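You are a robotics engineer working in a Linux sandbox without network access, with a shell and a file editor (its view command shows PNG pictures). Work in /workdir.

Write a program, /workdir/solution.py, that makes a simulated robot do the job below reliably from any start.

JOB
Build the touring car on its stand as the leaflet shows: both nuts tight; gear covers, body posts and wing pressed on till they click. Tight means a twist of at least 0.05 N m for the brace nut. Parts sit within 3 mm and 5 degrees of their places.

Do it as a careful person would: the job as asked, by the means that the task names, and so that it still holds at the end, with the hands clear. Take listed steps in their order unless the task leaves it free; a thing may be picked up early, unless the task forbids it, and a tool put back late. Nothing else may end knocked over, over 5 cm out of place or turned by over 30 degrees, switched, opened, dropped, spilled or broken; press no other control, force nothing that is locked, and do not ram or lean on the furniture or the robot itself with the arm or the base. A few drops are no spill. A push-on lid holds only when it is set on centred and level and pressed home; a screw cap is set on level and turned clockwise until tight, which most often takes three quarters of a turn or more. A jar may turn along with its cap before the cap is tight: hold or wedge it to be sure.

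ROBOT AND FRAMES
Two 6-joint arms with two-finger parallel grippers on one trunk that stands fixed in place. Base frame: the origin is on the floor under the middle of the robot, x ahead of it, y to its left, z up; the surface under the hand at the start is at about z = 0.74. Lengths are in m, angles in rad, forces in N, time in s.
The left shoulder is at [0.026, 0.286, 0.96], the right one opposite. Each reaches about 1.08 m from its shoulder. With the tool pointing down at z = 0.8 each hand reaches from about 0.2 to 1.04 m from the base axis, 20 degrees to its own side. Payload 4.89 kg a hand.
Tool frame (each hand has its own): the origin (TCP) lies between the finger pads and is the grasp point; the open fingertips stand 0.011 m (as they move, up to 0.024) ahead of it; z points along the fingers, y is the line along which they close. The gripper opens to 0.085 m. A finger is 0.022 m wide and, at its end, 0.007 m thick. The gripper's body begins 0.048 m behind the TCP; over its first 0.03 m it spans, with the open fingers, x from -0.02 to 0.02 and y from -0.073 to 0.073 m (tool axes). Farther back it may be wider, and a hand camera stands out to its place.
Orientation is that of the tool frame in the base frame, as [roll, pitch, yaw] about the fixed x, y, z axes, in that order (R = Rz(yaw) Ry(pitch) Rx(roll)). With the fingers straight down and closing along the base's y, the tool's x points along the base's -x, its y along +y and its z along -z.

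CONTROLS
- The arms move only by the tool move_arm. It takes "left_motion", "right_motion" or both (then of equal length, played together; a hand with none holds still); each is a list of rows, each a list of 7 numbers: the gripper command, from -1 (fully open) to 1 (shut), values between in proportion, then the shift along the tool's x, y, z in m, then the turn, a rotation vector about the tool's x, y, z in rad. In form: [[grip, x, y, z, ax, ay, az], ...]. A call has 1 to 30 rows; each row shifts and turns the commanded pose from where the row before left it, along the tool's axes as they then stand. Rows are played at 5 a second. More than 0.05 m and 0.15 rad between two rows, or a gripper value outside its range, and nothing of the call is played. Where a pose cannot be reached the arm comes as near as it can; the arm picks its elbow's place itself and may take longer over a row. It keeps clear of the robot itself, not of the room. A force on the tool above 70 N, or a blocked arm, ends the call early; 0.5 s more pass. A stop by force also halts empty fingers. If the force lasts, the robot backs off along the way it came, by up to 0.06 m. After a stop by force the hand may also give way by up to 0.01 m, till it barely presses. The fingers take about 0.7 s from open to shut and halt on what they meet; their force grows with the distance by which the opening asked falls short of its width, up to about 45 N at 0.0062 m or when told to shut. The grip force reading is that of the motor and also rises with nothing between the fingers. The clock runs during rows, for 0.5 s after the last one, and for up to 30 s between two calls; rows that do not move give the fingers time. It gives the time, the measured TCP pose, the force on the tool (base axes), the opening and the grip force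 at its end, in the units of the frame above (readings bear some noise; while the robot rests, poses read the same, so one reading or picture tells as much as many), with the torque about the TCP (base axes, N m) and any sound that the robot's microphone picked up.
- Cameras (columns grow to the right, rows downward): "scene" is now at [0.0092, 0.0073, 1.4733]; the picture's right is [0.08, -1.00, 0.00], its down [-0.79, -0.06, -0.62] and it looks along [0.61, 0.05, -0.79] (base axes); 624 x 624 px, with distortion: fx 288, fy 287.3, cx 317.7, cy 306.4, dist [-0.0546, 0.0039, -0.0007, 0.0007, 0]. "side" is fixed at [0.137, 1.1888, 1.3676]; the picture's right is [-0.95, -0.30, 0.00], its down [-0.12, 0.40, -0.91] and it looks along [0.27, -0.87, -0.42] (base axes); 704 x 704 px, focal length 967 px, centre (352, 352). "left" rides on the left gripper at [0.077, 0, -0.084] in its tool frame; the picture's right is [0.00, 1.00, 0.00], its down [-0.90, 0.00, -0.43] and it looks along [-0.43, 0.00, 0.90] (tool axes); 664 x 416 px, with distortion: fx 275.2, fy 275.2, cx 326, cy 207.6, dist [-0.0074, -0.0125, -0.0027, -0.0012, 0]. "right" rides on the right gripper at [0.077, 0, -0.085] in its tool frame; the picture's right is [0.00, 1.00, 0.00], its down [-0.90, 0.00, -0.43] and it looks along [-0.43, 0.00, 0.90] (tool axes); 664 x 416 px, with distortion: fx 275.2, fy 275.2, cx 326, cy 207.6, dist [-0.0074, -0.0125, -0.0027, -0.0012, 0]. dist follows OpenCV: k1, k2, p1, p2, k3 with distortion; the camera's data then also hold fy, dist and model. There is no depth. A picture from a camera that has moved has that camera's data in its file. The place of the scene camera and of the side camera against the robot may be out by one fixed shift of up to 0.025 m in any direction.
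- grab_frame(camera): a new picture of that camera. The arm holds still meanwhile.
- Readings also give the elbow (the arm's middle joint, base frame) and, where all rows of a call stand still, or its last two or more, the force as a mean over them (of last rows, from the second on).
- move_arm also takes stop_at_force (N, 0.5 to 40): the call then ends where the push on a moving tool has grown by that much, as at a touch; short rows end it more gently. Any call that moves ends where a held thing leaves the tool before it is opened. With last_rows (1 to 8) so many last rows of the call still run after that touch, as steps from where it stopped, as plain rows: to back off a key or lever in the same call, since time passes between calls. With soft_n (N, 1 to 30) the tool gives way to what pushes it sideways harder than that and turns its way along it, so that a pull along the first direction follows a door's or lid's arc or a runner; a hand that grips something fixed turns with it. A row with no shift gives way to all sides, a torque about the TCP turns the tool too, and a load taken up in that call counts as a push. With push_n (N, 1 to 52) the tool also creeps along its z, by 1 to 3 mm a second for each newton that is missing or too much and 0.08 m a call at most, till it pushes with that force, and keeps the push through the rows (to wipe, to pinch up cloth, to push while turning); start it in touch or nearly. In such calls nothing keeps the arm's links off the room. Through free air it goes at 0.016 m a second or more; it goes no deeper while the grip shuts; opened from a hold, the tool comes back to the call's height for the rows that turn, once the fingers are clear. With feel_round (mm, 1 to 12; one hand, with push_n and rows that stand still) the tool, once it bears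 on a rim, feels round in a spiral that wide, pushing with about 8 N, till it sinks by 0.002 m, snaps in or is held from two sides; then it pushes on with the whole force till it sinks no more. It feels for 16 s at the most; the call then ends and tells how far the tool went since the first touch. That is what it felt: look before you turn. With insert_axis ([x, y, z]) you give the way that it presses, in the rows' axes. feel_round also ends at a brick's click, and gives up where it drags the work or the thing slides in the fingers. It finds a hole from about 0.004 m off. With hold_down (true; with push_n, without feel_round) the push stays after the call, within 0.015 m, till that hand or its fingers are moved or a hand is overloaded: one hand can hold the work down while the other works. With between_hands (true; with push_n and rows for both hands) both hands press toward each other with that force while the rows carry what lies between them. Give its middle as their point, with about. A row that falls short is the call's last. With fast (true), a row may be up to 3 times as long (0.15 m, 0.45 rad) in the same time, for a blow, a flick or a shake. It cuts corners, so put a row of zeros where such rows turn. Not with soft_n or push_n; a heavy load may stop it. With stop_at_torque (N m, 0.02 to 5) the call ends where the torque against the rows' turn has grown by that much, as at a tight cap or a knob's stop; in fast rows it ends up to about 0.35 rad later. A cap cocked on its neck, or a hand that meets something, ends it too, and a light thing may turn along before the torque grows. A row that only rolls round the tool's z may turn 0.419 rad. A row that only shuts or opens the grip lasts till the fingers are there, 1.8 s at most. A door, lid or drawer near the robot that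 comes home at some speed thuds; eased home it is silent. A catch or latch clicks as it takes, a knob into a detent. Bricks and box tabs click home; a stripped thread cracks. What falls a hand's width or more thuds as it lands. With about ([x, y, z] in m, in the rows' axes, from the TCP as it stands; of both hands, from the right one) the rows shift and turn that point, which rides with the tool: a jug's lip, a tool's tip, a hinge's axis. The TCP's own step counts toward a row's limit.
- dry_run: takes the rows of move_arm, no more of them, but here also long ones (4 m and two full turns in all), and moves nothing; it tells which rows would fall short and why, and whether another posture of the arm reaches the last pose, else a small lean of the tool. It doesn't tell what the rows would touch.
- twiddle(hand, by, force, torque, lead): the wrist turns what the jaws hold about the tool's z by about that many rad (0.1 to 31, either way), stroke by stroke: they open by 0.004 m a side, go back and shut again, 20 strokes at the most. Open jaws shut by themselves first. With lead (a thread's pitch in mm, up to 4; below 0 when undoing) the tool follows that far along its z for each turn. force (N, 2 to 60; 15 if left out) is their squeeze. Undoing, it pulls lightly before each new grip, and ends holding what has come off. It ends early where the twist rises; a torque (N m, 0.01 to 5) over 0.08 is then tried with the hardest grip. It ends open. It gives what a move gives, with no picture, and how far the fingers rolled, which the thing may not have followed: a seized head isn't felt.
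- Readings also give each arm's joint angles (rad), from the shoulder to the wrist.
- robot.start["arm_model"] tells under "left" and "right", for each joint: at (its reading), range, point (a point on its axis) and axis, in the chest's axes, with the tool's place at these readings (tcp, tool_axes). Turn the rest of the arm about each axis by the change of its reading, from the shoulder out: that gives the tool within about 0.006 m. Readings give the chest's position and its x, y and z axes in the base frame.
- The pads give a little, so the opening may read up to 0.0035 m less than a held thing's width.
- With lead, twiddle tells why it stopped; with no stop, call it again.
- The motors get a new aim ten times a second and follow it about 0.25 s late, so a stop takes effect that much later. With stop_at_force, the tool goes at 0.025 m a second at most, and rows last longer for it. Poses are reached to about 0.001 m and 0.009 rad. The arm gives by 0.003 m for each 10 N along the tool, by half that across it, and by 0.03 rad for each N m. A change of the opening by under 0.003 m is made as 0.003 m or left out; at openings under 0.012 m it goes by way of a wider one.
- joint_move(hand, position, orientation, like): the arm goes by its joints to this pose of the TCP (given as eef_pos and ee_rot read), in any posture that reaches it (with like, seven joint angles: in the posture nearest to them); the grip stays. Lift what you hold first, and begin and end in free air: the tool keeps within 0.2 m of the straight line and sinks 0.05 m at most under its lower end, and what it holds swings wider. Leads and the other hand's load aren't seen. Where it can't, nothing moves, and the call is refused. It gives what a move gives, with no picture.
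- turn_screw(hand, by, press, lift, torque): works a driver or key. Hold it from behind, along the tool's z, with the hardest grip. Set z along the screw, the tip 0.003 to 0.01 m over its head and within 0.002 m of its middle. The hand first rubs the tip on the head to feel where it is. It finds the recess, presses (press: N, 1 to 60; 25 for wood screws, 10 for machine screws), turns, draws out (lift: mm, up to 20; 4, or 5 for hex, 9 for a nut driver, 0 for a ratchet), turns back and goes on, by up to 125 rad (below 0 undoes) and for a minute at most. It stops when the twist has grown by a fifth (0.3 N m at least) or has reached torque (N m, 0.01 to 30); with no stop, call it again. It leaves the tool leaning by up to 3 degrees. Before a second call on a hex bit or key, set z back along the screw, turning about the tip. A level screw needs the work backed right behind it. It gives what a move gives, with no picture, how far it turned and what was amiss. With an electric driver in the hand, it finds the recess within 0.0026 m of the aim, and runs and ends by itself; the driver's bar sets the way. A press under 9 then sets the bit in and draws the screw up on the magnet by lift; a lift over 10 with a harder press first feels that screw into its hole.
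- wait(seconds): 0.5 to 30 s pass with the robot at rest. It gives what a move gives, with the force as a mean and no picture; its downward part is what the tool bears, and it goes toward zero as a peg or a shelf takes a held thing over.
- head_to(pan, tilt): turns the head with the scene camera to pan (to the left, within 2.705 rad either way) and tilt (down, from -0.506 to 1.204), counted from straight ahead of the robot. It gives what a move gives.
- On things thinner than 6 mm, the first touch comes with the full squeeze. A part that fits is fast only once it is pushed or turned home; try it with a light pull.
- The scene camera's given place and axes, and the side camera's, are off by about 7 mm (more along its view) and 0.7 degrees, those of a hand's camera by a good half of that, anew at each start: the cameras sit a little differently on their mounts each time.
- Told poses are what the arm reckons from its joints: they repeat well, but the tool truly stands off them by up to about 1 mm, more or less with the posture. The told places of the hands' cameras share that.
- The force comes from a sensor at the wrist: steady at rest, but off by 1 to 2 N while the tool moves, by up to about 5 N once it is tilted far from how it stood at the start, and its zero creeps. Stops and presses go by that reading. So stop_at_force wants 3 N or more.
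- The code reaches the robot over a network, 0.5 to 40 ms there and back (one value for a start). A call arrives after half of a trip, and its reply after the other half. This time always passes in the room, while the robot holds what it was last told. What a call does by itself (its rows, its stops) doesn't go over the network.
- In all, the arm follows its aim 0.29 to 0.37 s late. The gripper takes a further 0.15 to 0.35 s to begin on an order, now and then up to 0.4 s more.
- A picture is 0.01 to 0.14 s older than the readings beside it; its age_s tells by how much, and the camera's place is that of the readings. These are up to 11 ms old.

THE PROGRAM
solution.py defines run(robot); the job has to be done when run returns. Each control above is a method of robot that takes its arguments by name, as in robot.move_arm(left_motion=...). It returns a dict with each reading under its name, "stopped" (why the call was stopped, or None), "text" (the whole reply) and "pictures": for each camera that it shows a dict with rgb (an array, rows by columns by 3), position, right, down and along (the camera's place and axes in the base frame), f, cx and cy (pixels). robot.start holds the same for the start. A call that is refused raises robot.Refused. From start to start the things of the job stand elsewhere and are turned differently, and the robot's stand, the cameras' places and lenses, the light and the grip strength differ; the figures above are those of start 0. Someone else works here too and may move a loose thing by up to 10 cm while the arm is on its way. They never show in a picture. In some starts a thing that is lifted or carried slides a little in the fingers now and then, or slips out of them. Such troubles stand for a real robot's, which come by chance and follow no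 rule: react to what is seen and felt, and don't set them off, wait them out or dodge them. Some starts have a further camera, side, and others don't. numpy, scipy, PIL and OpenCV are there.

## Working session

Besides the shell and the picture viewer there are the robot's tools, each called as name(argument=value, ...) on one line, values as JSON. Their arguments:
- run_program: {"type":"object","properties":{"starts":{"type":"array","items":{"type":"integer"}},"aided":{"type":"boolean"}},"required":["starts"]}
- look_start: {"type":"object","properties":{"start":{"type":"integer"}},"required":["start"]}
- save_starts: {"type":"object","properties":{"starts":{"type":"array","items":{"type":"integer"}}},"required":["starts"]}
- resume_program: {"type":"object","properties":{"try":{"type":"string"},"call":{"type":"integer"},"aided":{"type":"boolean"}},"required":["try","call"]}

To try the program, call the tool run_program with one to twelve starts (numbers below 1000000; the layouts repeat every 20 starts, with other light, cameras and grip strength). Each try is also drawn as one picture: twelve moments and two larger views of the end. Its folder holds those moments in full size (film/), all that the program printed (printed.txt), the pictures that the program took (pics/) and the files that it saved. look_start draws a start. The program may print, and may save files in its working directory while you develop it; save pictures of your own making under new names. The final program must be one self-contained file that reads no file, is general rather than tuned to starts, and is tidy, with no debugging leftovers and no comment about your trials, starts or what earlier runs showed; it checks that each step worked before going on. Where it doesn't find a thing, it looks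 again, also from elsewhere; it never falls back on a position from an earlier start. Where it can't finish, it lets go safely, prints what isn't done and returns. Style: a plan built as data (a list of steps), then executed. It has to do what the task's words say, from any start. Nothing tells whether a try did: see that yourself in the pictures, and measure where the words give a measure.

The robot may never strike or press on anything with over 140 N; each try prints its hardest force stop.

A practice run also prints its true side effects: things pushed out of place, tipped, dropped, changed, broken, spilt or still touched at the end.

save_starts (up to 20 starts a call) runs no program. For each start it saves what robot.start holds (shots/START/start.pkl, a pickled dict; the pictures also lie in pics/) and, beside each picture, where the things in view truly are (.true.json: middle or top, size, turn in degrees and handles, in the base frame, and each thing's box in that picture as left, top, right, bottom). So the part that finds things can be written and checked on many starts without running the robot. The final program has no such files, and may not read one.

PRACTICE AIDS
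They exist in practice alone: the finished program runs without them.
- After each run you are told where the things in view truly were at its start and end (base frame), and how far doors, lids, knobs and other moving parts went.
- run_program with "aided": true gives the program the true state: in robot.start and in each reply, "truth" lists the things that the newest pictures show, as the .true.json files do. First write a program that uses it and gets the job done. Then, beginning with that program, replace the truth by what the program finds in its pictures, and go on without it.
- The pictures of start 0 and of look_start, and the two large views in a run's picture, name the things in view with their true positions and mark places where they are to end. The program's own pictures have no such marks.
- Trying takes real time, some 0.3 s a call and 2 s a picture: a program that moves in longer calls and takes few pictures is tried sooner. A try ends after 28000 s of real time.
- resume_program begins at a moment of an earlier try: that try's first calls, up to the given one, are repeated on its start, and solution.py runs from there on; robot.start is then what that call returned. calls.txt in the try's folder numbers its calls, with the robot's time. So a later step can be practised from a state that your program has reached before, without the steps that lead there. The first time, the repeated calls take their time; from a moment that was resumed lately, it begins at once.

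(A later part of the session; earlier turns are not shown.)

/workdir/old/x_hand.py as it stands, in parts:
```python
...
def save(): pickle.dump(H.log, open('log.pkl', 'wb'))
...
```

run_program(starts=[600,601,602,603,604,606,607,609,615,619])

```text
start 600: the program ran to its end; ended at 590 s after 265 calls; force stops 0; side effects: tourer nut0 on the floor; picture: runs/024_start600/film.png
truly, at the start (base frame, m): drive battery middle [0.435, 0.382, 0.757], turned -90.0 degrees; battery brace middle [0.408, 0.295, 0.759], turned 144.0 degrees; receiver middle [0.573, 0.195, 0.756], turned -167.0 degrees; steering servo middle [0.455, 0.095, 0.764], turned -114.0 degrees; speed control middle [0.413, 0.142, 0.758], turned 163.0 degrees; drive motor middle [0.434, -0.041, 0.765], turned -90.0 degrees; wheel axle middle [0.632, 0.333, 0.778], turned -90.0 degrees; wheel axle middle [0.632, -0.151, 0.778], turned -90.0 degrees; drive shaft middle [0.434, -0.176, 0.769], turned -90.0 degrees; top deck middle [0.502, 0.092, 0.762], turned -90.0 degrees; foam bumper middle [0.499, 0.324, 0.756], turned 0.0 degrees; brace nut middle [0.352, 0.43, 0.748], turned -33.0 degrees; brace nut middle [0.668, -0.321, 0.746], turned -15.0 degrees; gear cover middle [0.508, 0.421, 0.755], turned -62.0 degrees; gear cover middle [0.612, -0.294, 0.751], turned -163.0 degrees; body post middle [0.657, 0.453, 0.754], turned 172.0 degrees
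truly, at the end (base frame, m): drive battery middle [0.597, 0.078, 0.779], turned 90.0 degrees; battery brace middle [0.596, 0.078, 0.795], turned 90.0 degrees; receiver middle [0.573, 0.195, 0.756], turned -167.0 degrees; steering servo middle [0.455, 0.095, 0.764], turned -114.0 degrees; speed control middle [0.413, 0.142, 0.758], turned 163.0 degrees; drive motor middle [0.434, -0.041, 0.765], turned -90.0 degrees; wheel axle middle [0.632, 0.333, 0.778], turned -90.0 degrees; wheel axle middle [0.632, -0.151, 0.778], turned -90.0 degrees; drive shaft middle [0.434, -0.176, 0.769], turned -90.0 degrees; top deck middle [0.502, 0.092, 0.762], turned -90.0 degrees; foam bumper middle [0.499, 0.324, 0.756], turned 0.0 degrees; brace nut middle [0.405, 0.076, 0.006], turned 2.0 degrees; brace nut middle [0.668, -0.321, 0.746], turned -15.0 degrees; gear cover middle [0.508, 0.421, 0.755], turned -62.0 degrees; gear cover middle [0.612, -0.294, 0.751], turned -163.0 degrees; body post middle [0.656, 0.453, 0.754], turned 172.0 degrees
Trying again: the nut slipped out of the fingers.
Trying again: the fingers can not get at the nut.
Trying again: the fingers can not get at the nut.
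Trying again: the fingers can not get at the nut.
Trying again: the fingers can not get at the nut.
Trying again: the fingers can not get at the nut.
Trying again: the fingers can not get at the nut.
Trying again: the fingers can not get at the nut.
Trying again: the fingers can not get at the nut.
Trying again: the fingers can not get at the nut.
Trying again: the fingers can not get at the nut.
Trying again: the fingers can not get at the nut.
Stopped: it has failed too often. Not done: brace nuts, speed control, steering servo, receiver, motor, axles, drive shaft, gear covers, top deck, body posts, wing, bumper.

start 601: the program ran to its end; ended at 1932 s after 833 calls; force stops 0; side effects: none; picture: runs/024_start601/film.png
truly, at the start (base frame, m): drive battery middle [0.535, 0.182, 0.757], turned -90.0 degrees; battery brace middle [0.505, 0.079, 0.757], turned 174.0 degrees; receiver middle [0.666, -0.043, 0.756], turned 162.0 degrees; steering servo middle [0.544, -0.116, 0.764], turned 77.0 degrees; speed control middle [0.55, -0.169, 0.758], turned 148.0 degrees; drive motor middle [0.534, -0.241, 0.765], turned -90.0 degrees; wheel axle middle [0.732, 0.133, 0.778], turned -90.0 degrees; wheel axle middle [0.732, -0.351, 0.778], turned -90.0 degrees; drive shaft middle [0.534, -0.376, 0.769], turned -90.0 degrees; top deck middle [0.602, -0.108, 0.762], turned -90.0 degrees; foam bumper middle [0.599, 0.124, 0.756], turned 0.0 degrees; brace nut middle [0.476, 0.129, 0.746], turned -18.0 degrees; brace nut middle [0.598, -0.526, 0.746], turned 50.0 degrees; gear cover middle [0.837, 0.264, 0.751], turned -178.0 degrees; gear cover middle [0.662, -0.484, 0.752], turned -159.0 degrees; body post middle [0.637, 0.246, 0.754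], turned 155.0 degrees
truly, at the end (base frame, m): drive battery middle [0.697, -0.122, 0.779], turned 90.0 degrees; battery brace middle [0.698, -0.123, 0.795], turned 90.0 degrees; receiver middle [0.697, -0.052, 0.778], turned -90.0 degrees; steering servo middle [0.765, -0.049, 0.786], turned -91.0 degrees; speed control middle [0.766, -0.091, 0.78], turned -90.0 degrees; drive motor middle [0.759, -0.143, 0.79], turned -90.0 degrees; wheel axle middle [0.732, -0.008, 0.79], turned -90.0 degrees; wheel axle middle [0.733, -0.208, 0.79], turned -90.0 degrees; drive shaft middle [0.732, -0.108, 0.79], turned -90.0 degrees; top deck middle [0.732, -0.108, 0.817], turned 90.0 degrees; foam bumper middle [0.732, 0.046, 0.778], turned -89.0 degrees; brace nut middle [0.697, -0.076, 0.799], turned 90.0 degrees; brace nut middle [0.697, -0.168, 0.799], turned -130.0 degrees; gear cover middle [0.732, -0.008, 0.801], turned -90.0 degrees; gear cover middle [0.732, -0.208, 0.801], turned 90.0 degrees; body post middle [0.732, 0.023, 0.83], turned 130.0 degrees
The car is built.

start 602: the program ran to its end; ended at 1961 s after 865 calls; force stops 0; side effects: none; picture: runs/024_start602/film.png
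truly, at the start (base frame, m): drive battery middle [0.414, 0.398, 0.757], turned -30.0 degrees; battery brace middle [0.405, 0.254, 0.754], turned 93.0 degrees; receiver middle [0.561, 0.254, 0.756], turned 45.0 degrees; steering servo middle [0.416, 0.119, 0.764], turned -172.0 degrees; speed control middle [0.549, 0.174, 0.758], turned -98.0 degrees; drive motor middle [0.42, 0.01, 0.762], turned 83.0 degrees; wheel axle middle [0.632, 0.333, 0.778], turned -90.0 degrees; wheel axle middle [0.596, -0.143, 0.778], turned -75.0 degrees; drive shaft middle [0.434, -0.176, 0.769], turned -90.0 degrees; top deck middle [0.502, 0.092, 0.762], turned -90.0 degrees; foam bumper middle [0.499, 0.324, 0.756], turned 0.0 degrees; brace nut middle [0.45, 0.472, 0.748], turned 15.0 degrees; brace nut middle [0.675, -0.322, 0.746], turned 162.0 degrees; gear cover middle [0.731, 0.439, 0.752], turned 104.0 degrees; gear cover middle [0.573, -0.327, 0.747], turned -31.0 degrees; body post middle [0.574, 0.421, 0.754], turned 140.0 degrees
truly, at the end (base frame, m): drive battery middle [0.598, 0.078, 0.779], turned -89.0 degrees; battery brace middle [0.597, 0.079, 0.795], turned -89.0 degrees; receiver middle [0.597, 0.148, 0.778], turned 90.0 degrees; steering servo middle [0.664, 0.152, 0.786], turned -90.0 degrees; speed control middle [0.664, 0.109, 0.78], turned -89.0 degrees; drive motor middle [0.66, 0.057, 0.79], turned -90.0 degrees; wheel axle middle [0.63, 0.192, 0.79], turned -90.0 degrees; wheel axle middle [0.633, -0.007, 0.79], turned -89.0 degrees; drive shaft middle [0.632, 0.092, 0.79], turned -89.0 degrees; top deck middle [0.633, 0.092, 0.817], turned 91.0 degrees; foam bumper middle [0.63, 0.247, 0.778], turned -87.0 degrees; brace nut middle [0.597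, 0.124, 0.799], turned -60.0 degrees; brace nut middle [0.598, 0.032, 0.799], turned 16.0 degrees; gear cover middle [0.631, 0.192, 0.801], turned 91.0 degrees; gear cover middle [0.633, -0.008, 0.801], turned -89.0 degrees; body post middle [0.63, 0.223, 0.83], turned -13.0 degrees
Trying again: the servo slipped out of the fingers.
Trying again: the motor slipped out of the fingers.
The car is built.

start 603: the program ran to its end; ended at 2012 s after 891 calls; force stops 0; side effects: none; picture: runs/024_start603/film.png
truly, at the start (base frame, m): drive battery middle [0.615, 0.316, 0.757], turned -10.0 degrees; battery brace middle [0.619, 0.15, 0.754], turned 177.0 degrees; receiver middle [0.779, -0.083, 0.756], turned 56.0 degrees; steering servo middle [0.749, 0.016, 0.764], turned -17.0 degrees; speed control middle [0.616, 0.006, 0.758], turned 30.0 degrees; drive motor middle [0.634, -0.091, 0.765], turned -90.0 degrees; wheel axle middle [0.832, 0.283, 0.778], turned -90.0 degrees; wheel axle middle [0.832, -0.201, 0.778], turned -90.0 degrees; drive shaft middle [0.634, -0.226, 0.769], turned -90.0 degrees; top deck middle [0.702, 0.042, 0.762], turned -90.0 degrees; foam bumper middle [0.72, 0.306, 0.756], turned -177.0 degrees; brace nut middle [0.811, 0.421, 0.746], turned 109.0 degrees; brace nut middle [0.667, -0.358, 0.746], turned -82.0 degrees; gear cover middle [0.663, 0.421, 0.752], turned -168.0 degrees; gear cover middle [0.872, -0.374, 0.747], turned -119.0 degrees; body post middle [0.938, 0.404, 0.746], turned 180.0 degrees
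truly, at the end (base frame, m): drive battery middle [0.797, 0.03, 0.779], turned -90.0 degrees; battery brace middle [0.797, 0.029, 0.795], turned 90.0 degrees; receiver middle [0.798, 0.099, 0.778], turned 89.0 degrees; steering servo middle [0.866, 0.102, 0.786], turned -91.0 degrees; speed control middle [0.865, 0.059, 0.78], turned 89.0 degrees; drive motor middle [0.858, 0.007, 0.79], turned -91.0 degrees; wheel axle middle [0.833, 0.142, 0.79], turned -91.0 degrees; wheel axle middle [0.831, -0.058, 0.79], turned -91.0 degrees; drive shaft middle [0.832, 0.043, 0.79], turned -91.0 degrees; top deck middle [0.832, 0.042, 0.817], turned 89.0 degrees; foam bumper middle [0.833, 0.197, 0.778], turned -90.0 degrees; brace nut middle [0.797, 0.075, 0.799], turned -87.0 degrees; brace nut middle [0.796, -0.017, 0.799], turned 125.0 degrees; gear cover middle [0.833, 0.143, 0.801], turned -91.0 degrees; gear cover middle [0.831, -0.057, 0.801], turned 89.0 degrees; body post middle [0.833, 0.174, 0.83], turned 170.0 degrees
Trying again: the cover is no longer where it was.
Trying again: the fingers did not close well on the bumper.
The car is built.

start 604: the program ran to its end; ended at 1795 s after 785 calls; force stops 0; side effects: none; picture: runs/024_start604/film.png
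truly, at the start (base frame, m): drive battery middle [0.43, 0.264, 0.757], turned 96.0 degrees; battery brace middle [0.435, 0.157, 0.762], turned -90.0 degrees; receiver middle [0.59, -0.16, 0.756], turned 175.0 degrees; steering servo middle [0.547, -0.133, 0.764], turned -38.0 degrees; speed control middle [0.428, -0.037, 0.758], turned 6.0 degrees; drive motor middle [0.434, -0.141, 0.765], turned -90.0 degrees; wheel axle middle [0.632, 0.233, 0.778], turned -90.0 degrees; wheel axle middle [0.632, -0.251, 0.778], turned -90.0 degrees; drive shaft middle [0.434, -0.276, 0.769], turned -90.0 degrees; top deck middle [0.502, -0.008, 0.762], turned -90.0 degrees; foam bumper middle [0.5, 0.224, 0.756], turned 0.0 degrees; brace nut middle [0.504, 0.32, 0.754], turned 123.0 degrees; brace nut middle [0.511, -0.322, 0.754], turned 110.0 degrees; gear cover middle [0.682, 0.314, 0.755], turned -90.0 degrees; gear cover middle [0.689, -0.37, 0.755], turned -102.0 degrees; body post middle [0.589, 0.334, 0.754], turned -176.0 degrees
truly, at the end (base frame, m): drive battery middle [0.597, -0.023, 0.779], turned -89.0 degrees; battery brace middle [0.597, -0.024, 0.795], turned 91.0 degrees; receiver middle [0.596, 0.046, 0.778], turned -90.0 degrees; steering servo middle [0.664, 0.05, 0.786], turned -89.0 degrees; speed control middle [0.665, 0.007, 0.78], turned 90.0 degrees; drive motor middle [0.658, -0.044, 0.79], turned -90.0 degrees; wheel axle middle [0.631, 0.09, 0.79], turned -90.0 degrees; wheel axle middle [0.633, -0.11, 0.79], turned -90.0 degrees; drive shaft middle [0.632, -0.01, 0.79], turned -90.0 degrees; top deck middle [0.632, -0.01, 0.817], turned 90.0 degrees; foam bumper middle [0.631, 0.145, 0.778], turned -91.0 degrees; brace nut middle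 [0.597, 0.022, 0.799], turned -40.0 degrees; brace nut middle [0.597, -0.07, 0.799], turned -100.0 degrees; gear cover middle [0.631, 0.09, 0.801], turned -90.0 degrees; gear cover middle [0.632, -0.11, 0.801], turned 90.0 degrees; body post middle [0.631, 0.121, 0.83], turned -27.0 degrees
The car is built.

start 606: the program ran to its end; ended at 2004 s after 877 calls; force stops 0; side effects: none; picture: runs/024_start606/film.png
truly, at the start (base frame, m): drive battery middle [0.485, 0.232, 0.757], turned -90.0 degrees; battery brace middle [0.485, 0.107, 0.762], turned -90.0 degrees; receiver middle [0.624, 0.083, 0.756], turned 77.0 degrees; steering servo middle [0.457, -0.042, 0.764], turned 39.0 degrees; speed control middle [0.508, -0.125, 0.758], turned -146.0 degrees; drive motor middle [0.484, -0.191, 0.765], turned -90.0 degrees; wheel axle middle [0.682, 0.183, 0.778], turned -90.0 degrees; wheel axle middle [0.682, -0.301, 0.778], turned -90.0 degrees; drive shaft middle [0.484, -0.326, 0.769], turned -90.0 degrees; top deck middle [0.552, -0.058, 0.762], turned -90.0 degrees; foam bumper middle [0.549, 0.174, 0.756], turned 0.0 degrees; brace nut middle [0.433, 0.321, 0.746], turned -22.0 degrees; brace nut middle [0.688, -0.431, 0.748], turned 80.0 degrees; gear cover middle [0.791, 0.269, 0.752], turned 115.0 degrees; gear cover middle [0.743, -0.371, 0.755], turned 8.0 degrees; body post middle [0.419, 0.247, 0.746], turned -168.0 degrees
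truly, at the end (base frame, m): drive battery middle [0.647, -0.073, 0.779], turned 90.0 degrees; battery brace middle [0.647, -0.073, 0.795], turned 90.0 degrees; receiver middle [0.648, -0.002, 0.778], turned 89.0 degrees; steering servo middle [0.715, 0.001, 0.786], turned -90.0 degrees; speed control middle [0.715, -0.042, 0.78], turned -90.0 degrees; drive motor middle [0.708, -0.094, 0.79], turned -90.0 degrees; wheel axle middle [0.682, 0.041, 0.79], turned -90.0 degrees; wheel axle middle [0.681, -0.159, 0.79], turned -90.0 degrees; drive shaft middle [0.683, -0.058, 0.79], turned -90.0 degrees; top deck middle [0.682, -0.058, 0.817], turned 90.0 degrees; foam bumper middle [0.683, 0.096, 0.778], turned -90.0 degrees; brace nut middle [0.647, -0.118, 0.799], turned 155.0 degrees; brace nut middle [0.647, -0.026, 0.799], turned 171.0 degrees; gear cover middle [0.683, 0.042, 0.801], turned 90.0 degrees; gear cover middle [0.682, -0.158, 0.801], turned -91.0 degrees; body post middle [0.683, 0.073, 0.83], turned 169.0 degrees
Trying again: the nut is no longer where it was.
The car is built.

start 607: the program ran to its end; ended at 1982 s after 870 calls; force stops 0; side effects: none; picture: runs/024_start607/film.png
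truly, at the start (base frame, m): drive battery middle [0.635, 0.182, 0.757], turned -90.0 degrees; battery brace middle [0.615, 0.078, 0.754], turned -56.0 degrees; receiver middle [0.751, -0.134, 0.756], turned -4.0 degrees; steering servo middle [0.635, -0.099, 0.764], turned -90.0 degrees; speed control middle [0.615, -0.051, 0.758], turned -177.0 degrees; drive motor middle [0.615, -0.175, 0.762], turned -78.0 degrees; wheel axle middle [0.832, 0.133, 0.778], turned -90.0 degrees; wheel axle middle [0.832, -0.351, 0.778], turned -90.0 degrees; drive shaft middle [0.634, -0.376, 0.769], turned -90.0 degrees; top deck middle [0.702, -0.108, 0.762], turned -90.0 degrees; foam bumper middle [0.699, 0.124, 0.756], turned 0.0 degrees; brace nut middle [0.786, 0.232, 0.754], turned -22.0 degrees; brace nut middle [0.691, -0.441, 0.754], turned 10.0 degrees; gear cover middle [0.85, 0.253, 0.755], turned 51.0 degrees; gear cover middle [0.786, -0.476, 0.754], turned 127.0 degrees; body post middle [0.736, 0.247, 0.754], turned -132.0 degrees
truly, at the end (base frame, m): drive battery middle [0.797, -0.124, 0.779], turned 90.0 degrees; battery brace middle [0.797, -0.124, 0.795], turned -90.0 degrees; receiver middle [0.797, -0.053, 0.778], turned 90.0 degrees; steering servo middle [0.865, -0.05, 0.786], turned -89.0 degrees; speed control middle [0.865, -0.093, 0.78], turned -91.0 degrees; drive motor middle [0.86, -0.144, 0.79], turned -90.0 degrees; wheel axle middle [0.832, -0.009, 0.79], turned 90.0 degrees; wheel axle middle [0.832, -0.21, 0.79], turned -90.0 degrees; drive shaft middle [0.833, -0.11, 0.79], turned -90.0 degrees; top deck middle [0.833, -0.109, 0.817], turned 90.0 degrees; foam bumper middle [0.833, 0.045, 0.778], turned -91.0 degrees; brace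 nut middle [0.797, -0.077, 0.799], turned 13.0 degrees; brace nut middle [0.797, -0.169, 0.799], turned -169.0 degrees; gear cover middle [0.833, -0.009, 0.801], turned 90.0 degrees; gear cover middle [0.832, -0.209, 0.801], turned 90.0 degrees; body post middle [0.833, 0.022, 0.83], turned 50.0 degrees
Trying again: the control slipped out of the fingers.
Trying again: the motor slipped out of the fingers.
The car is built.

start 609: the program ran to its end; ended at 2129 s after 920 calls; force stops 0; side effects: none; picture: runs/024_start609/film.png
truly, at the start (base frame, m): drive battery middle [0.646, 0.311, 0.757], turned -110.0 degrees; battery brace middle [0.62, 0.091, 0.759], turned 58.0 degrees; receiver middle [0.777, 0.119, 0.756], turned 21.0 degrees; steering servo middle [0.747, -0.073, 0.764], turned -161.0 degrees; speed control middle [0.659, -0.055, 0.758], turned -116.0 degrees; drive motor middle [0.634, -0.141, 0.765], turned -90.0 degrees; wheel axle middle [0.832, 0.233, 0.778], turned -90.0 degrees; wheel axle middle [0.832, -0.251, 0.778], turned -90.0 degrees; drive shaft middle [0.634, -0.276, 0.769], turned -90.0 degrees; top deck middle [0.702, -0.008, 0.762], turned -90.0 degrees; foam bumper middle [0.699, 0.224, 0.756], turned 0.0 degrees; brace nut middle [0.812, 0.369, 0.746], turned -22.0 degrees; brace nut middle [0.741, -0.381, 0.748], turned -154.0 degrees; gear cover middle [0.882, 0.314, 0.755], turned -90.0 degrees; gear cover middle [0.803, -0.324, 0.755], turned -176.0 degrees; body post middle [0.922, 0.316, 0.754], turned -90.0 degrees
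truly, at the end (base frame, m): drive battery middle [0.797, -0.022, 0.779], turned 90.0 degrees; battery brace middle [0.797, -0.022, 0.795], turned -91.0 degrees; receiver middle [0.798, 0.049, 0.778], turned 89.0 degrees; steering servo middle [0.865, 0.051, 0.786], turned -90.0 degrees; speed control middle [0.865, 0.009, 0.78], turned -91.0 degrees; drive motor middle [0.858, -0.043, 0.79], turned -91.0 degrees; wheel axle middle [0.832, 0.092, 0.79], turned -91.0 degrees; wheel axle middle [0.83, -0.108, 0.79], turned -91.0 degrees; drive shaft middle [0.832, -0.008, 0.79], turned -91.0 degrees; top deck middle [0.832, -0.008, 0.817], turned -91.0 degrees; foam bumper middle [0.834, 0.147, 0.778], turned -92.0 degrees; brace nut middle [0.797, 0.025, 0.799], turned -42.0 degrees; brace nut middle [0.796, -0.067, 0.799], turned 126.0 degrees; gear cover middle [0.833, 0.092, 0.801], turned -91.0 degrees; gear cover middle [0.831, -0.108, 0.801], turned 89.0 degrees; body post middle [0.833, 0.123, 0.83], turned -29.0 degrees
Trying again: the right arm did not get where it was sent.
Trying again: the right hand met something on its way down.
Trying again: the wing slipped out of the fingers.
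Trying again: the fingers met something at the wing.
The car is built.

start 615: the program ran to its end; ended at 2182 s after 930 calls; force stops 0; side effects: none; picture: runs/024_start615/film.png
truly, at the start (base frame, m): drive battery middle [0.561, 0.277, 0.757], turned 13.0 degrees; battery brace middle [0.585, 0.157, 0.762], turned -90.0 degrees; receiver middle [0.821, 0.121, 0.756], turned 92.0 degrees; steering servo middle [0.692, -0.046, 0.764], turned -18.0 degrees; speed control middle [0.614, -0.044, 0.758], turned 87.0 degrees; drive motor middle [0.584, -0.141, 0.765], turned -90.0 degrees; wheel axle middle [0.782, 0.233, 0.778], turned -90.0 degrees; wheel axle middle [0.782, -0.251, 0.778], turned -90.0 degrees; drive shaft middle [0.584, -0.276, 0.769], turned -90.0 degrees; top deck middle [0.652, -0.008, 0.762], turned -90.0 degrees; foam bumper middle [0.649, 0.224, 0.756], turned 0.0 degrees; brace nut middle [0.857, 0.337, 0.754], turned -83.0 degrees; brace nut middle [0.801, -0.384, 0.746], turned -56.0 degrees; gear cover middle [0.796, 0.313, 0.755], turned -148.0 degrees; gear cover middle [0.667, -0.423, 0.747], turned -104.0 degrees; body post middle [0.671, 0.335, 0.754], turned -20.0 degrees
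truly, at the end (base frame, m): drive battery middle [0.748, -0.021, 0.779], turned -90.0 degrees; battery brace middle [0.747, -0.022, 0.795], turned 90.0 degrees; receiver middle [0.748, 0.048, 0.778], turned -90.0 degrees; steering servo middle [0.815, 0.051, 0.786], turned -89.0 degrees; speed control middle [0.816, 0.009, 0.78], turned 90.0 degrees; drive motor middle [0.809, -0.043, 0.79], turned -90.0 degrees; wheel axle middle [0.783, 0.092, 0.79], turned -90.0 degrees; wheel axle middle [0.783, -0.108, 0.79], turned -90.0 degrees; drive shaft middle [0.782, -0.009, 0.79], turned -90.0 degrees; top deck middle [0.782, -0.008, 0.817], turned 90.0 degrees; foam bumper middle [0.782, 0.146, 0.778], turned -90.0 degrees; brace nut middle [0.747, 0.024, 0.799], turned -20.0 degrees; brace nut middle [0.747, -0.068, 0.799], turned 69.0 degrees; gear cover middle [0.782, 0.092, 0.801], turned -90.0 degrees; gear cover middle [0.782, -0.108, 0.801], turned 90.0 degrees; body post middle [0.782, 0.123, 0.83], turned 100.0 degrees
Trying again: the battery slipped out of the fingers.
Trying again: the servo slipped out of the fingers.
The car is built.

start 619: the program ran to its end; ended at 2062 s after 887 calls; force stops 0; side effects: none; picture: runs/024_start619/film.png
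truly, at the start (base frame, m): drive battery middle [0.478, 0.32, 0.757], turned 97.0 degrees; battery brace middle [0.593, -0.027, 0.754], turned 79.0 degrees; receiver middle [0.672, 0.218, 0.756], turned -170.0 degrees; steering servo middle [0.476, 0.217, 0.764], turned -41.0 degrees; speed control middle [0.46, 0.119, 0.758], turned -9.0 degrees; drive motor middle [0.486, -0.091, 0.765], turned -90.0 degrees; wheel axle middle [0.682, 0.283, 0.778], turned -90.0 degrees; wheel axle middle [0.699, -0.2, 0.778], turned -90.0 degrees; drive shaft middle [0.484, -0.226, 0.769], turned -90.0 degrees; top deck middle [0.552, 0.042, 0.762], turned -90.0 degrees; foam bumper middle [0.55, 0.322, 0.756], turned 152.0 degrees; brace nut middle [0.427, 0.322, 0.746], turned -27.0 degrees; brace nut middle [0.616, -0.376, 0.746], turned -169.0 degrees; gear cover middle [0.677, 0.411, 0.754], turned 177.0 degrees; gear cover middle [0.744, -0.35, 0.751], turned 125.0 degrees; body post middle [0.741, 0.419, 0.746], turned 76.0 degrees
truly, at the end (base frame, m): drive battery middle [0.647, 0.027, 0.779], turned -89.0 degrees; battery brace middle [0.646, 0.027, 0.795], turned -90.0 degrees; receiver middle [0.646, 0.097, 0.778], turned -90.0 degrees; steering servo middle [0.714, 0.1, 0.786], turned -89.0 degrees; speed control middle [0.715, 0.057, 0.78], turned 90.0 degrees; drive motor middle [0.709, 0.005, 0.79], turned -90.0 degrees; wheel axle middle [0.681, 0.14, 0.79], turned -90.0 degrees; wheel axle middle [0.682, -0.059, 0.79], turned -90.0 degrees; drive shaft middle [0.682, 0.041, 0.79], turned -90.0 degrees; top deck middle [0.682, 0.041, 0.817], turned 90.0 degrees; foam bumper middle [0.68, 0.195, 0.778], turned -90.0 degrees; brace nut middle [0.647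, 0.073, 0.799], turned 82.0 degrees; brace nut middle [0.647, -0.019, 0.799], turned 37.0 degrees; gear cover middle [0.681, 0.141, 0.801], turned -90.0 degrees; gear cover middle [0.682, -0.059, 0.801], turned 90.0 degrees; body post middle [0.681, 0.172, 0.83], turned -101.0 degrees
Trying again: the fingers did not close well on the post.
The car is built.
```

```bash
cd /workdir && awk '$1>=110' runs/024_start600/notes.txt | cut -c1-220 | head -70
```

```text
 118   251     car [-0.0 -0.2 0.7] [0.0 -0.1 -0.0] 0.50 5285
 118   251     seated (([0.3 -0.6 0.1] 0.72 0.62 0.80) ([0.3 -0.6 0.1] 0.72 0.62 0.80) ([-3.6 -0.6 0.0] 0.68 0.50 0.77))
 118   251 nut (-32 -35 45)
 125   267   located nut 0.73 ([-337.6 -280.9 -0.4] 90 -125) (0.90 0.03)
 125   267   move left aside c8.1 w16+12/10 tip[1.9 0.0 7.1] lean 45/45 pull 0
 130   279     before grasp (([0.3 -0.2 -0.0] 0.11 0.61 0.83) ([0.3 -0.2 -0.0] 0.11 0.61 0.83))
 133   284     gripped 15.7 of 16 off [-0.7 -0.1 0.3] [0.3 0.0 -0.1] [-0.7 1.1 1.9]
 135   286     left (stopped in row 4 (left hand): the held thing left the tool; the commanded pose is now the measured one) [-0.7 1.0 1.0]
 135   286 !! Trying again: the nut slipped out of the fingers.
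 135   286 nut (-32 -35 45)
 136   289     left (heard: thud, thud, thud) [-0.8 1.0 1.0]
 142   304   found motor 0.42 ([-482.4 -88.5 7.1] 0 140) 0
 142   304   found nut 0.43 ([-13.4 -35.6 53.1] 90 -148) 44
 142   304   found nut 0.58 ([-26.5 -41.2 45.1] 44 114) 62
 146   321   located nut 0.38 ([-27.9 -35.3 38.6] 45 90) (8.91 0.14)
 154   339   found motor 0.66 ([134.2 -198.0 15.2] 0 0) 0
 154   339   found nut 0.39 ([394.0 -287.1 1.4] 20 77) 0
 154   339   found nut 0.46 ([369.0 24.8 12.0] 45 95) 24
 161   360   located nut 0 ([369.0 24.8 12.0] 45 95) (0.00 0.00)
 169   379   found nut 0.77 ([413.6 37.0 -1.7] 0 112) 24
 176   394   located nut 0.53 ([413.4 37.4 -2.0] 0 92) (0.59 0.00)
 176   394 !! Trying again: the fingers can not get at the nut.
 177   400 nut (-32 -35 45)
 184   411   located nut 0.53 ([413.2 37.6 -1.5] 0 91) (0.52 0.00)
 184   411 !! Trying again: the fingers can not get at the nut.
 185   417 nut (-32 -35 45)
 192   429   located nut 0.52 ([413.3 37.6 -1.5] 0 83) (0.15 0.00)
 192   429 !! Trying again: the fingers can not get at the nut.
 193   435 nut (-32 -35 45)
 200   446   located nut 0.51 ([413.3 37.4 -1.9] 0 83) (0.48 0.00)
 200   446 !! Trying again: the fingers can not get at the nut.
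 201   452 nut (-32 -35 45)
 208   463   located nut 0.51 ([413.3 37.5 -1.6] 0 92) (0.34 0.00)
 208   463 !! Trying again: the fingers can not get at the nut.
 209   468 nut (-32 -35 45)
 216   479   located nut 0.52 ([413.3 37.5 -1.7] 0 92) (0.17 0.00)
 216   479 !! Trying again: the fingers can not get at the nut.
 217   485 nut (-32 -35 45)
 224   497   located nut 0.53 ([413.4 37.6 -1.7] 0 92) (0.13 0.00)
 224   497 !! Trying again: the fingers can not get at the nut.
 225   503 nut (-32 -35 45)
 232   513   located nut 0.54 ([413.4 37.6 -1.6] 0 91) (0.08 0.00)
 232   513 !! Trying again: the fingers can not get at the nut.
 233   519 nut (-32 -35 45)
 240   530   located nut 0.50 ([413.3 37.4 -1.8] 0 92) (0.22 0.00)
 240   530 !! Trying again: the fingers can not get at the nut.
 241   535 nut (-32 -35 45)
 248   546   located nut 0.52 ([413.3 37.4 -1.5] 0 92) (0.23 0.00)
 248   546 !! Trying again: the fingers can not get at the nut.
 249   552 nut (-32 -35 45)
 256   562   located nut 0.52 ([413.4 37.3 -1.9] 0 97) (0.39 0.00)
 256   562 !! Trying again: the fingers can not get at the nut.
 256   562 !! Stopped: it has failed too often. Not done: brace nuts, speed control, steering servo, receiver, motor, axles, drive shaft, gear covers, top deck, body posts, wing, bumper.
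 256   562 cpu 129.4 real 1011.0
 265   590 cpu 129.6 real 1054.8
```

```bash
cd /workdir && n=$(grep -n '!!' runs/024_start609/notes.txt | head -1 | cut -d: -f1); sed -n "$((n-12)),\$p" runs/024_start609/notes.txt | cut -c1-200 | grep -v -E "   car|   load" | head -70
```

```text
 619  1513     before grasp (([0.1 -0.1 -0.6] 0.11 0.60 0.87) ([0.1 -0.1 -0.6] 0.11 0.60 0.87))
 623  1518     gripped 12.8 of 13.0 off [-0.5 0.1 -0.3] [-0.0 -0.1 -0.2] [1.2 0.4 -0.8]
 635  1544     laid ([-0.7 -230.9 17.6] 0 135)
 635  1544 post (131 0 65.7)
 636  1545     short by [-1.3 -0.8 -19.8] (822.6 1123.3 2.96)
 637  1546     short by [-1.5 -1.1 -20.2] (822.6 1123.3 2.96)
 638  1548     short by [-1.5 -1.1 -20.1] (822.6 1123.3 2.96)
 640  1554     short by [-1.1 -0.6 -19.5] (403.8 1050.8 2.39)
 641  1555     short by [-1.1 -0.6 -19.6] (403.8 1050.8 2.39)
 642  1557     short by [-1.1 -0.7 -19.6] (403.8 1050.8 2.39)
 642  1557 !! Trying again: the right arm did not get where it was sent.
 643  1558 post (131 0 65.7)
 650  1569   located post 0.69 ([-0.6 -230.9 16.4] 0 137) (0.37 0.00)
 650  1569   move right seat c1.8 w13+12/8 tip[0.0 0.0 3.0] lean 0/0 pull 0
 655  1582     before grasp (([0.3 0.3 0.0] 0.00 0.49 0.89) ([0.3 0.3 0.0] 0.18 0.49 0.89))
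 659  1588     gripped 12.8 of 13.0 off [0.3 0.4 -0.3] [0.0 -0.0 -0.0] [-0.3 0.2 -0.2]
 667  1600     down 6.09 off [-0.2 -0.0 -0.2] [0.3 -0.3] [-0.4 0.4 0.8] 12.8
 668  1602     bear 8 5 [0.0 -0.1 -7.1] [-0.6 -1.1 2.4] ()
 678  1617     seated (([-0.3 0.1 -0.4] 0.99 0.43 0.72) ([-0.3 0.1 -0.4] 0.99 0.43 0.72) ([-0.3 0.1 -0.4] 0.99 0.43 0.72))
 685  1635     touch left [0.7 -0.3 -1.6] [-0.5 -0.2 2.3]
 686  1637     touch right [-0.3 0.0 0.1] [-0.3 0.3 0.5]
 687  1639     press (([833.0 122.7 870.8] [-0.5 -0.3 4.6]) ([830.7 -138.8 872.0] [-0.4 -0.0 4.6])) ()
 688  1640     press (([833.2 122.6 870.6] [-0.7 -0.1 8.0]) ([831.0 -138.7 871.8] [-0.7 -0.2 8.3])) ()
 689  1641     press (([833.6 122.6 870.5] [-0.9 0.0 11.4]) ([831.2 -139.1 871.7] [-0.4 0.1 12.0])) ()
 690  1643     press (([833.6 123.0 869.2] [-2.5 0.1 14.5]) ([830.9 -139.2 870.6] [-1.3 -0.6 14.9])) (heard: snap, snap)
 691  1644     press (([832.6 123.1 870.2] [-1.1 -0.2 0.4]) ([831.0 -139.2 871.7] [-0.4 0.3 0.5])) ()
 692  1645     press (([833.0 123.2 896.0] [-0.7 0.1 -0.5]) ([831.1 -139.1 897.2] [-0.3 0.3 -0.4])) ()
 695  1655 wing (152.2 0 51)
 703  1671   located wing 0.79 ([232.3 -127.3 18.8] 0 90) (0.44 0.01)
 703  1671   move right seat c3.1 w30+12/8 tip[4.8 22.0 19.0] lean 0/0 pull 0
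 708  1683     before grasp (([-0.1 0.1 0.0] 0.26 0.62 0.94) ([-0.1 0.1 0.0] 0.26 0.62 0.94))
 712  1689     gripped 30.0 of 30.3 off [0.6 0.3 0.5] [-0.1 0.1 -0.1] [-0.3 0.2 -0.4]
 717  1698     right (stopped in row 10 (right hand): the force on the tool changed by as much as was asked; the commanded pose now lies on the row's line, as far along as the tool got) [-0.4 0.3 -0.5
 717  1698 !! Trying again: the right hand met something on its way down.
 721  1712     right (stopped in row 18 (right hand): the held thing left the tool; the commanded pose is now the measured one) [-0.1 0.6 -0.3]
 721  1712 !! Trying again: the wing slipped out of the fingers.
 722  1714 wing (152.2 0 51)
 733  1740   found wing 0.75 ([19.1 -217.7 14.4] 169 -17) 0
 742  1764   located wing 0.68 ([20.1 -217.6 15.2] 170 -17) (1.34 0.03)
 742  1764   move left aside c2.0 w19+12/10 tip[4.1 0.0 12.6] lean 54/45 pull 0
 749  1787     before grasp (([0.2 0.9 -1.3] 0.19 0.58 0.71) ([0.2 0.9 -1.2] 0.19 0.58 0.71))
 753  1793     gripped 18.8 of 18.8 off [0.2 0.1 -0.4] [0.1 -0.0 -0.2] [-1.4 -1.2 -0.2]
 764  1815     laid ([-20.4 -189.0 18.0] 90 59)
 764  1815 wing (152.2 0 51)
 773  1831   located wing 0.73 ([-21.0 -189.0 16.4] 90 158) (0.65 0.01)
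 773  1831   move right aside c2.9 w19+12/10 tip[0.4 0.0 6.0] lean 15/26 pull 0
 780  1852     before grasp (([0.4 -1.6 0.2] 0.63 0.28 0.65) ([0.3 -1.8 0.1] 1.01 0.31 0.64))
 782  1855     right (stopped in row 6 (right hand): the force on the tool changed by as much as was asked; the commanded pose now lies on the row's line, as far along as the tool got) [-1.4 -1.3 0.9]
 782  1855 !! Trying again: the fingers met something at the wing.
 783  1856 wing (152.2 0 51)
 794  1881   located wing 0.74 ([-21.2 -188.9 16.5] 90 160) (0.27 0.00)
 794  1881   move right aside c2.9 w19+12/10 tip[0.4 0.0 6.0] lean 15/26 pull 0
 800  1898     before grasp (([0.0 -0.3 1.4] 0.09 0.42 0.94) ([0.0 -0.3 1.4] 0.09 0.42 0.94))
 803  1902     gripped 18.8 of 18.8 off [0.0 0.3 0.4] [0.0 -0.1 0.2] [-1.1 -1.3 0.3]
 814  1922     laid ([351.7 -130.1 13.8] 49 0)
 814  1922 wing (152.2 0 51)
 823  1939   located wing 0.75 ([351.1 -129.9 12.4] 49 -1) (0.67 0.01)
 823  1939   move right seat c3.9 w30+12/8 tip[4.8 22.0 22.0] lean 49/0 pull 0
 828  1952     before grasp (([0.5 -0.5 0.5] 0.18 0.63 0.95) ([0.5 -0.5 0.5] 0.18 0.63 0.95))
 832  1959     gripped 30.0 of 30.3 off [-0.3 -0.0 -0.7] [0.1 -0.2 0.1] [-2.0 -3.8 0.0]
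 840  1972     down 7.64 off [0.2 -0.2 -0.0] [0.6 0.4] [-0.1 0.3 -0.8] 30.0
 841  1974     bear 9 5 [0.2 0.0 -8.5] [-0.3 0.0 2.7] ()
 851  1990     seated (([0.2 -0.2 0.4] 0.32 0.50 0.88) ([0.2 -0.2 0.4] 0.32 0.50 0.88) ([0.2 -2.3 0.4] 0.35 0.42 0.86))
 859  2011     touch left [-0.4 0.1 -2.0] [-0.4 0.0 0.7]
 860  2013     touch right [0.4 0.2 1.3] [-0.2 1.2 0.7]
 861  2014     press (([835.0 87.1 837.6] [-0.9 0.1 3.3]) ([830.8 -159.3 855.5] [-0.2 0.9 4.9])) ()
 862  2015     press (([835.0 87.1 837.4] [-2.2 0.6 8.5]) ([830.4 -159.2 855.5] [1.3 0.8 8.3])) ()
 863  2017     press (([835.2 87.0 837.3] [-2.8 0.8 11.9]) ([830.7 -159.0 855.3] [-0.7 0.5 12.0])) ()
 864  2018     press (([835.2 87.0 837.2] [-0.8 0.5 16.1]) ([830.9 -159.4 855.1] [-1.0 1.8 16.8])) ()
 865  2019     press (([834.9 86.8 837.4] [-1.3 0.8 19.9]) ([830.8 -159.3 854.4] [-0.5 -0.7 19.2])) (heard: snap)
```

```bash
cd /workdir && grep -H "short by" runs/0{17,18,19,20,21,23,24}*/notes.txt | sed 's/runs.//; s/.notes.txt//' | cut -c1-120 | head -50; grep -l "fell short\|falls short" runs/*/printed.txt | head
```

```text
019_start202: 317   952     short by [-2.1 -1.2 -4.6] (621.5 1088.3 -1.00)
019_start202: 318   953     short by [-2.2 -1.2 -4.6] (621.5 1088.3 -1.00)
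019_start202: 459  1222     short by [-1.5 2.1 -4.3] (609.3 1113.5 -0.36)
019_start208: 255   848     short by [0.9 -0.8 -4.9] (770.1 1122.2 -0.13)
019_start208: 288   918     short by [-4.0 2.3 2.2] (669.0 1106.2 -0.46)
019_start208: 289   920     short by [-4.0 2.3 2.2] (669.0 1106.2 -0.46)
019_start210: 367  1107     short by [1.0 3.0 -3.9] (562.2 1112.3 0.50)
019_start210: 368  1109     short by [1.1 3.0 -3.9] (562.2 1112.3 0.50)
019_start211:  81   199     short by [-1.6 -1.1 -5.6] (783.6 1107.9 -0.19)
019_start211:  82   201     short by [-1.6 -1.0 -5.5] (783.6 1107.9 -0.19)
019_start212: 254   828     short by [2.1 -4.5 -2.4] (417.9 1099.2 -0.02)
019_start212: 311   958     short by [6.6 1.0 -1.7] (457.2 1322.0 0.80)
019_start212: 312   959     short by [6.6 1.0 -1.5] (457.2 1322.0 0.80)
019_start212: 693  1722     short by [1.8 -2.3 -4.4] (550.5 1126.7 1.80)
019_start212: 694  1724     short by [1.8 -2.4 -4.4] (550.5 1126.7 1.80)
019_start213:  89   216     short by [1.2 2.2 -4.8] (622.7 1109.7 -0.11)
019_start213:  90   218     short by [1.2 2.2 -4.6] (622.7 1109.7 -0.11)
019_start214: 878  2124     short by [5.8 2.9 -2.8] (233.8 1018.4 -0.09)
019_start214: 879  2126     short by [5.9 2.8 -2.8] (233.8 1018.4 -0.09)
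019_start215: 422  1211     short by [0.9 -0.9 -4.9] (799.4 1087.1 1.03)
019_start215: 423  1213     short by [1.0 -0.8 -4.9] (799.4 1087.1 1.03)
019_start215: 459  1276     short by [-5.1 0.3 -2.5] (711.8 1079.6 -1.23)
019_start215: 460  1277     short by [-5.1 0.2 -2.6] (711.8 1079.6 -1.23)
019_start217: 417  1179     short by [0.9 -3.8 -4.8] (799.3 1114.8 0.26)
019_start217: 418  1180     short by [0.8 -3.7 -4.4] (799.3 1114.8 0.26)
019_start217: 557  1465     short by [6.9 -0.7 -2.6] (773.0 1110.4 0.12)
019_start217: 558  1467     short by [7.0 -0.9 -2.5] (773.0 1110.4 0.12)
019_start218: 258   838     short by [1.8 1.1 -5.2] (409.2 1050.1 -0.93)
019_start218: 259   840     short by [1.8 1.1 -5.2] (409.2 1050.1 -0.93)
019_start218: 613  1551     short by [2.8 -2.9 -3.6] (306.7 1022.9 1.41)
019_start218: 614  1552     short by [2.9 -2.9 -3.6] (306.7 1022.9 1.41)
020_start319: 153   346     short by [6.2 -0.9 4.2] (501.2 1105.6 1.02)
021_start403: 225   780     short by [1.4 4.9 -4.6] (778.9 1100.2 -1.82)
021_start409: 318   981     short by [-3.6 -4.8 -4.9] (785.7 1099.4 -1.86)
023_start505:  82   194     short by [0.7 3.1 -5.3] (696.2 1097.9 1.02)
024_start609: 636  1545     short by [-1.3 -0.8 -19.8] (822.6 1123.3 2.96)
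024_start609: 637  1546     short by [-1.5 -1.1 -20.2] (822.6 1123.3 2.96)
024_start609: 638  1548     short by [-1.5 -1.1 -20.1] (822.6 1123.3 2.96)
024_start609: 640  1554     short by [-1.1 -0.6 -19.5] (403.8 1050.8 2.39)
024_start609: 641  1555     short by [-1.1 -0.6 -19.6] (403.8 1050.8 2.39)
024_start609: 642  1557     short by [-1.1 -0.7 -19.6] (403.8 1050.8 2.39)
```

```bash
cd /workdir && ls runs/024_start600/pics | tr '\n' ' ' | sed 's/[0-9]*_[a-z]*.json//g' | cut -c1-900; python - <<'E'
from PIL import Image
import glob,os
fs=[f for f in sorted(glob.glob('runs/024_start600/pics/*.png')) if 119<=int(os.path.basename(f)[:3])<=142]
print(fs)
o=Image.new('RGB',(664*2,416*2))
for i,f in enumerate(fs[:4]): o.paste(Image.open(f),(664*(i%2),416*(i//2)))
o.save('tmp/a.png')
E
```

```text
 000_left.png  000_right.png  000_scene.png  000_side.png  004_left.png  006_left.png  009_left.png  011_left.png  014_left.png  017_left.png  019_left.png  025_right.png  027_right.png  030_right.png  032_right.png  035_right.png  037_right.png  040_right.png  042_right.png  044_right.png  047_right.png  049_right.png  051_right.png  055_left.png  058_left.png  060_left.png  062_left.png  065_left.png  067_left.png  071_left.png  075_left.png  080_left.png  088_left.png  092_left.png  097_left.png  103_left.png  106_left.png  109_left.png  112_left.png  118_left.png  125_left.png  128_left.png  134_left.png  138_left.png  142_left.png  145_left.png  150_left.png  156_left.png  165_left.png  167_left.png  169_left.png  172_left.png  174_left.png  176_left.png  178_left.png  181_left.png  183_left.png  188_right.png  191_right.png  193_right.png  195_right.png  198_right.png  200_right.pn
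['runs/024_start600/pics/125_left.png', 'runs/024_start600/pics/128_left.png', 'runs/024_start600/pics/134_left.png', 'runs/024_start600/pics/138_left.png', 'runs/024_start600/pics/142_left.png']
```

View /workdir/tmp/a.png

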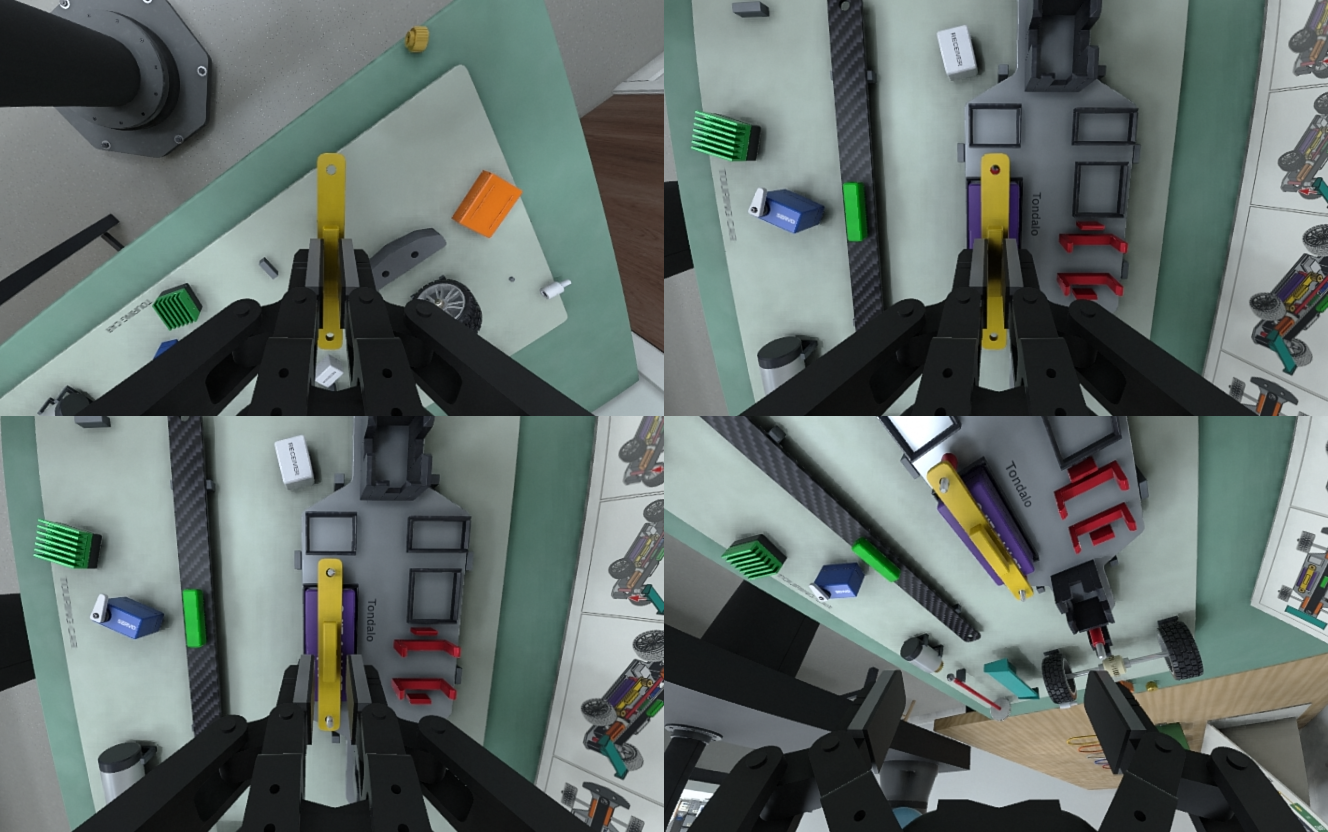

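```bash
cd /workdir && cat > solution.py <<'E'
def run(robot):
    def go(rows, **k):
        r = robot.move_arm(right_motion=rows, **k)
        print(r['right_eef_pos'], r['stopped'], [l for l in r['text'].split('\n') if ':' not in l[:24] or 'short' in l or 'reach' in l or 'note' in l])
    go([[-1, 0, 0, -0.04, 0, 0, 0]] * 4)
    for n in range(7):
        go([[-1, -0.025, 0, 0, 0, 0, 0]] * 2 + [[-1, 0, 0, 0, 0, 0, 0]])
    print('back')
    for n in range(4):
        go([[-1, 0.025, 0, 0, 0, 0, 0]] * 2 + [[-1, 0, 0, 0, 0, 0, 0]])
    print('small steps')
    for n in range(12):
        go([[-1, -0.012 if n > 3 else -0.04, 0, 0, 0, 0, 0]] + [[-1, 0, 0, 0, 0, 0, 0]])
    go([[-1, 0.05, 0, 0, 0, 0, 0]] * 2 + [[-1, 0, 0, 0, 0, 0, 0]])
E
```

```text
(no output)
```

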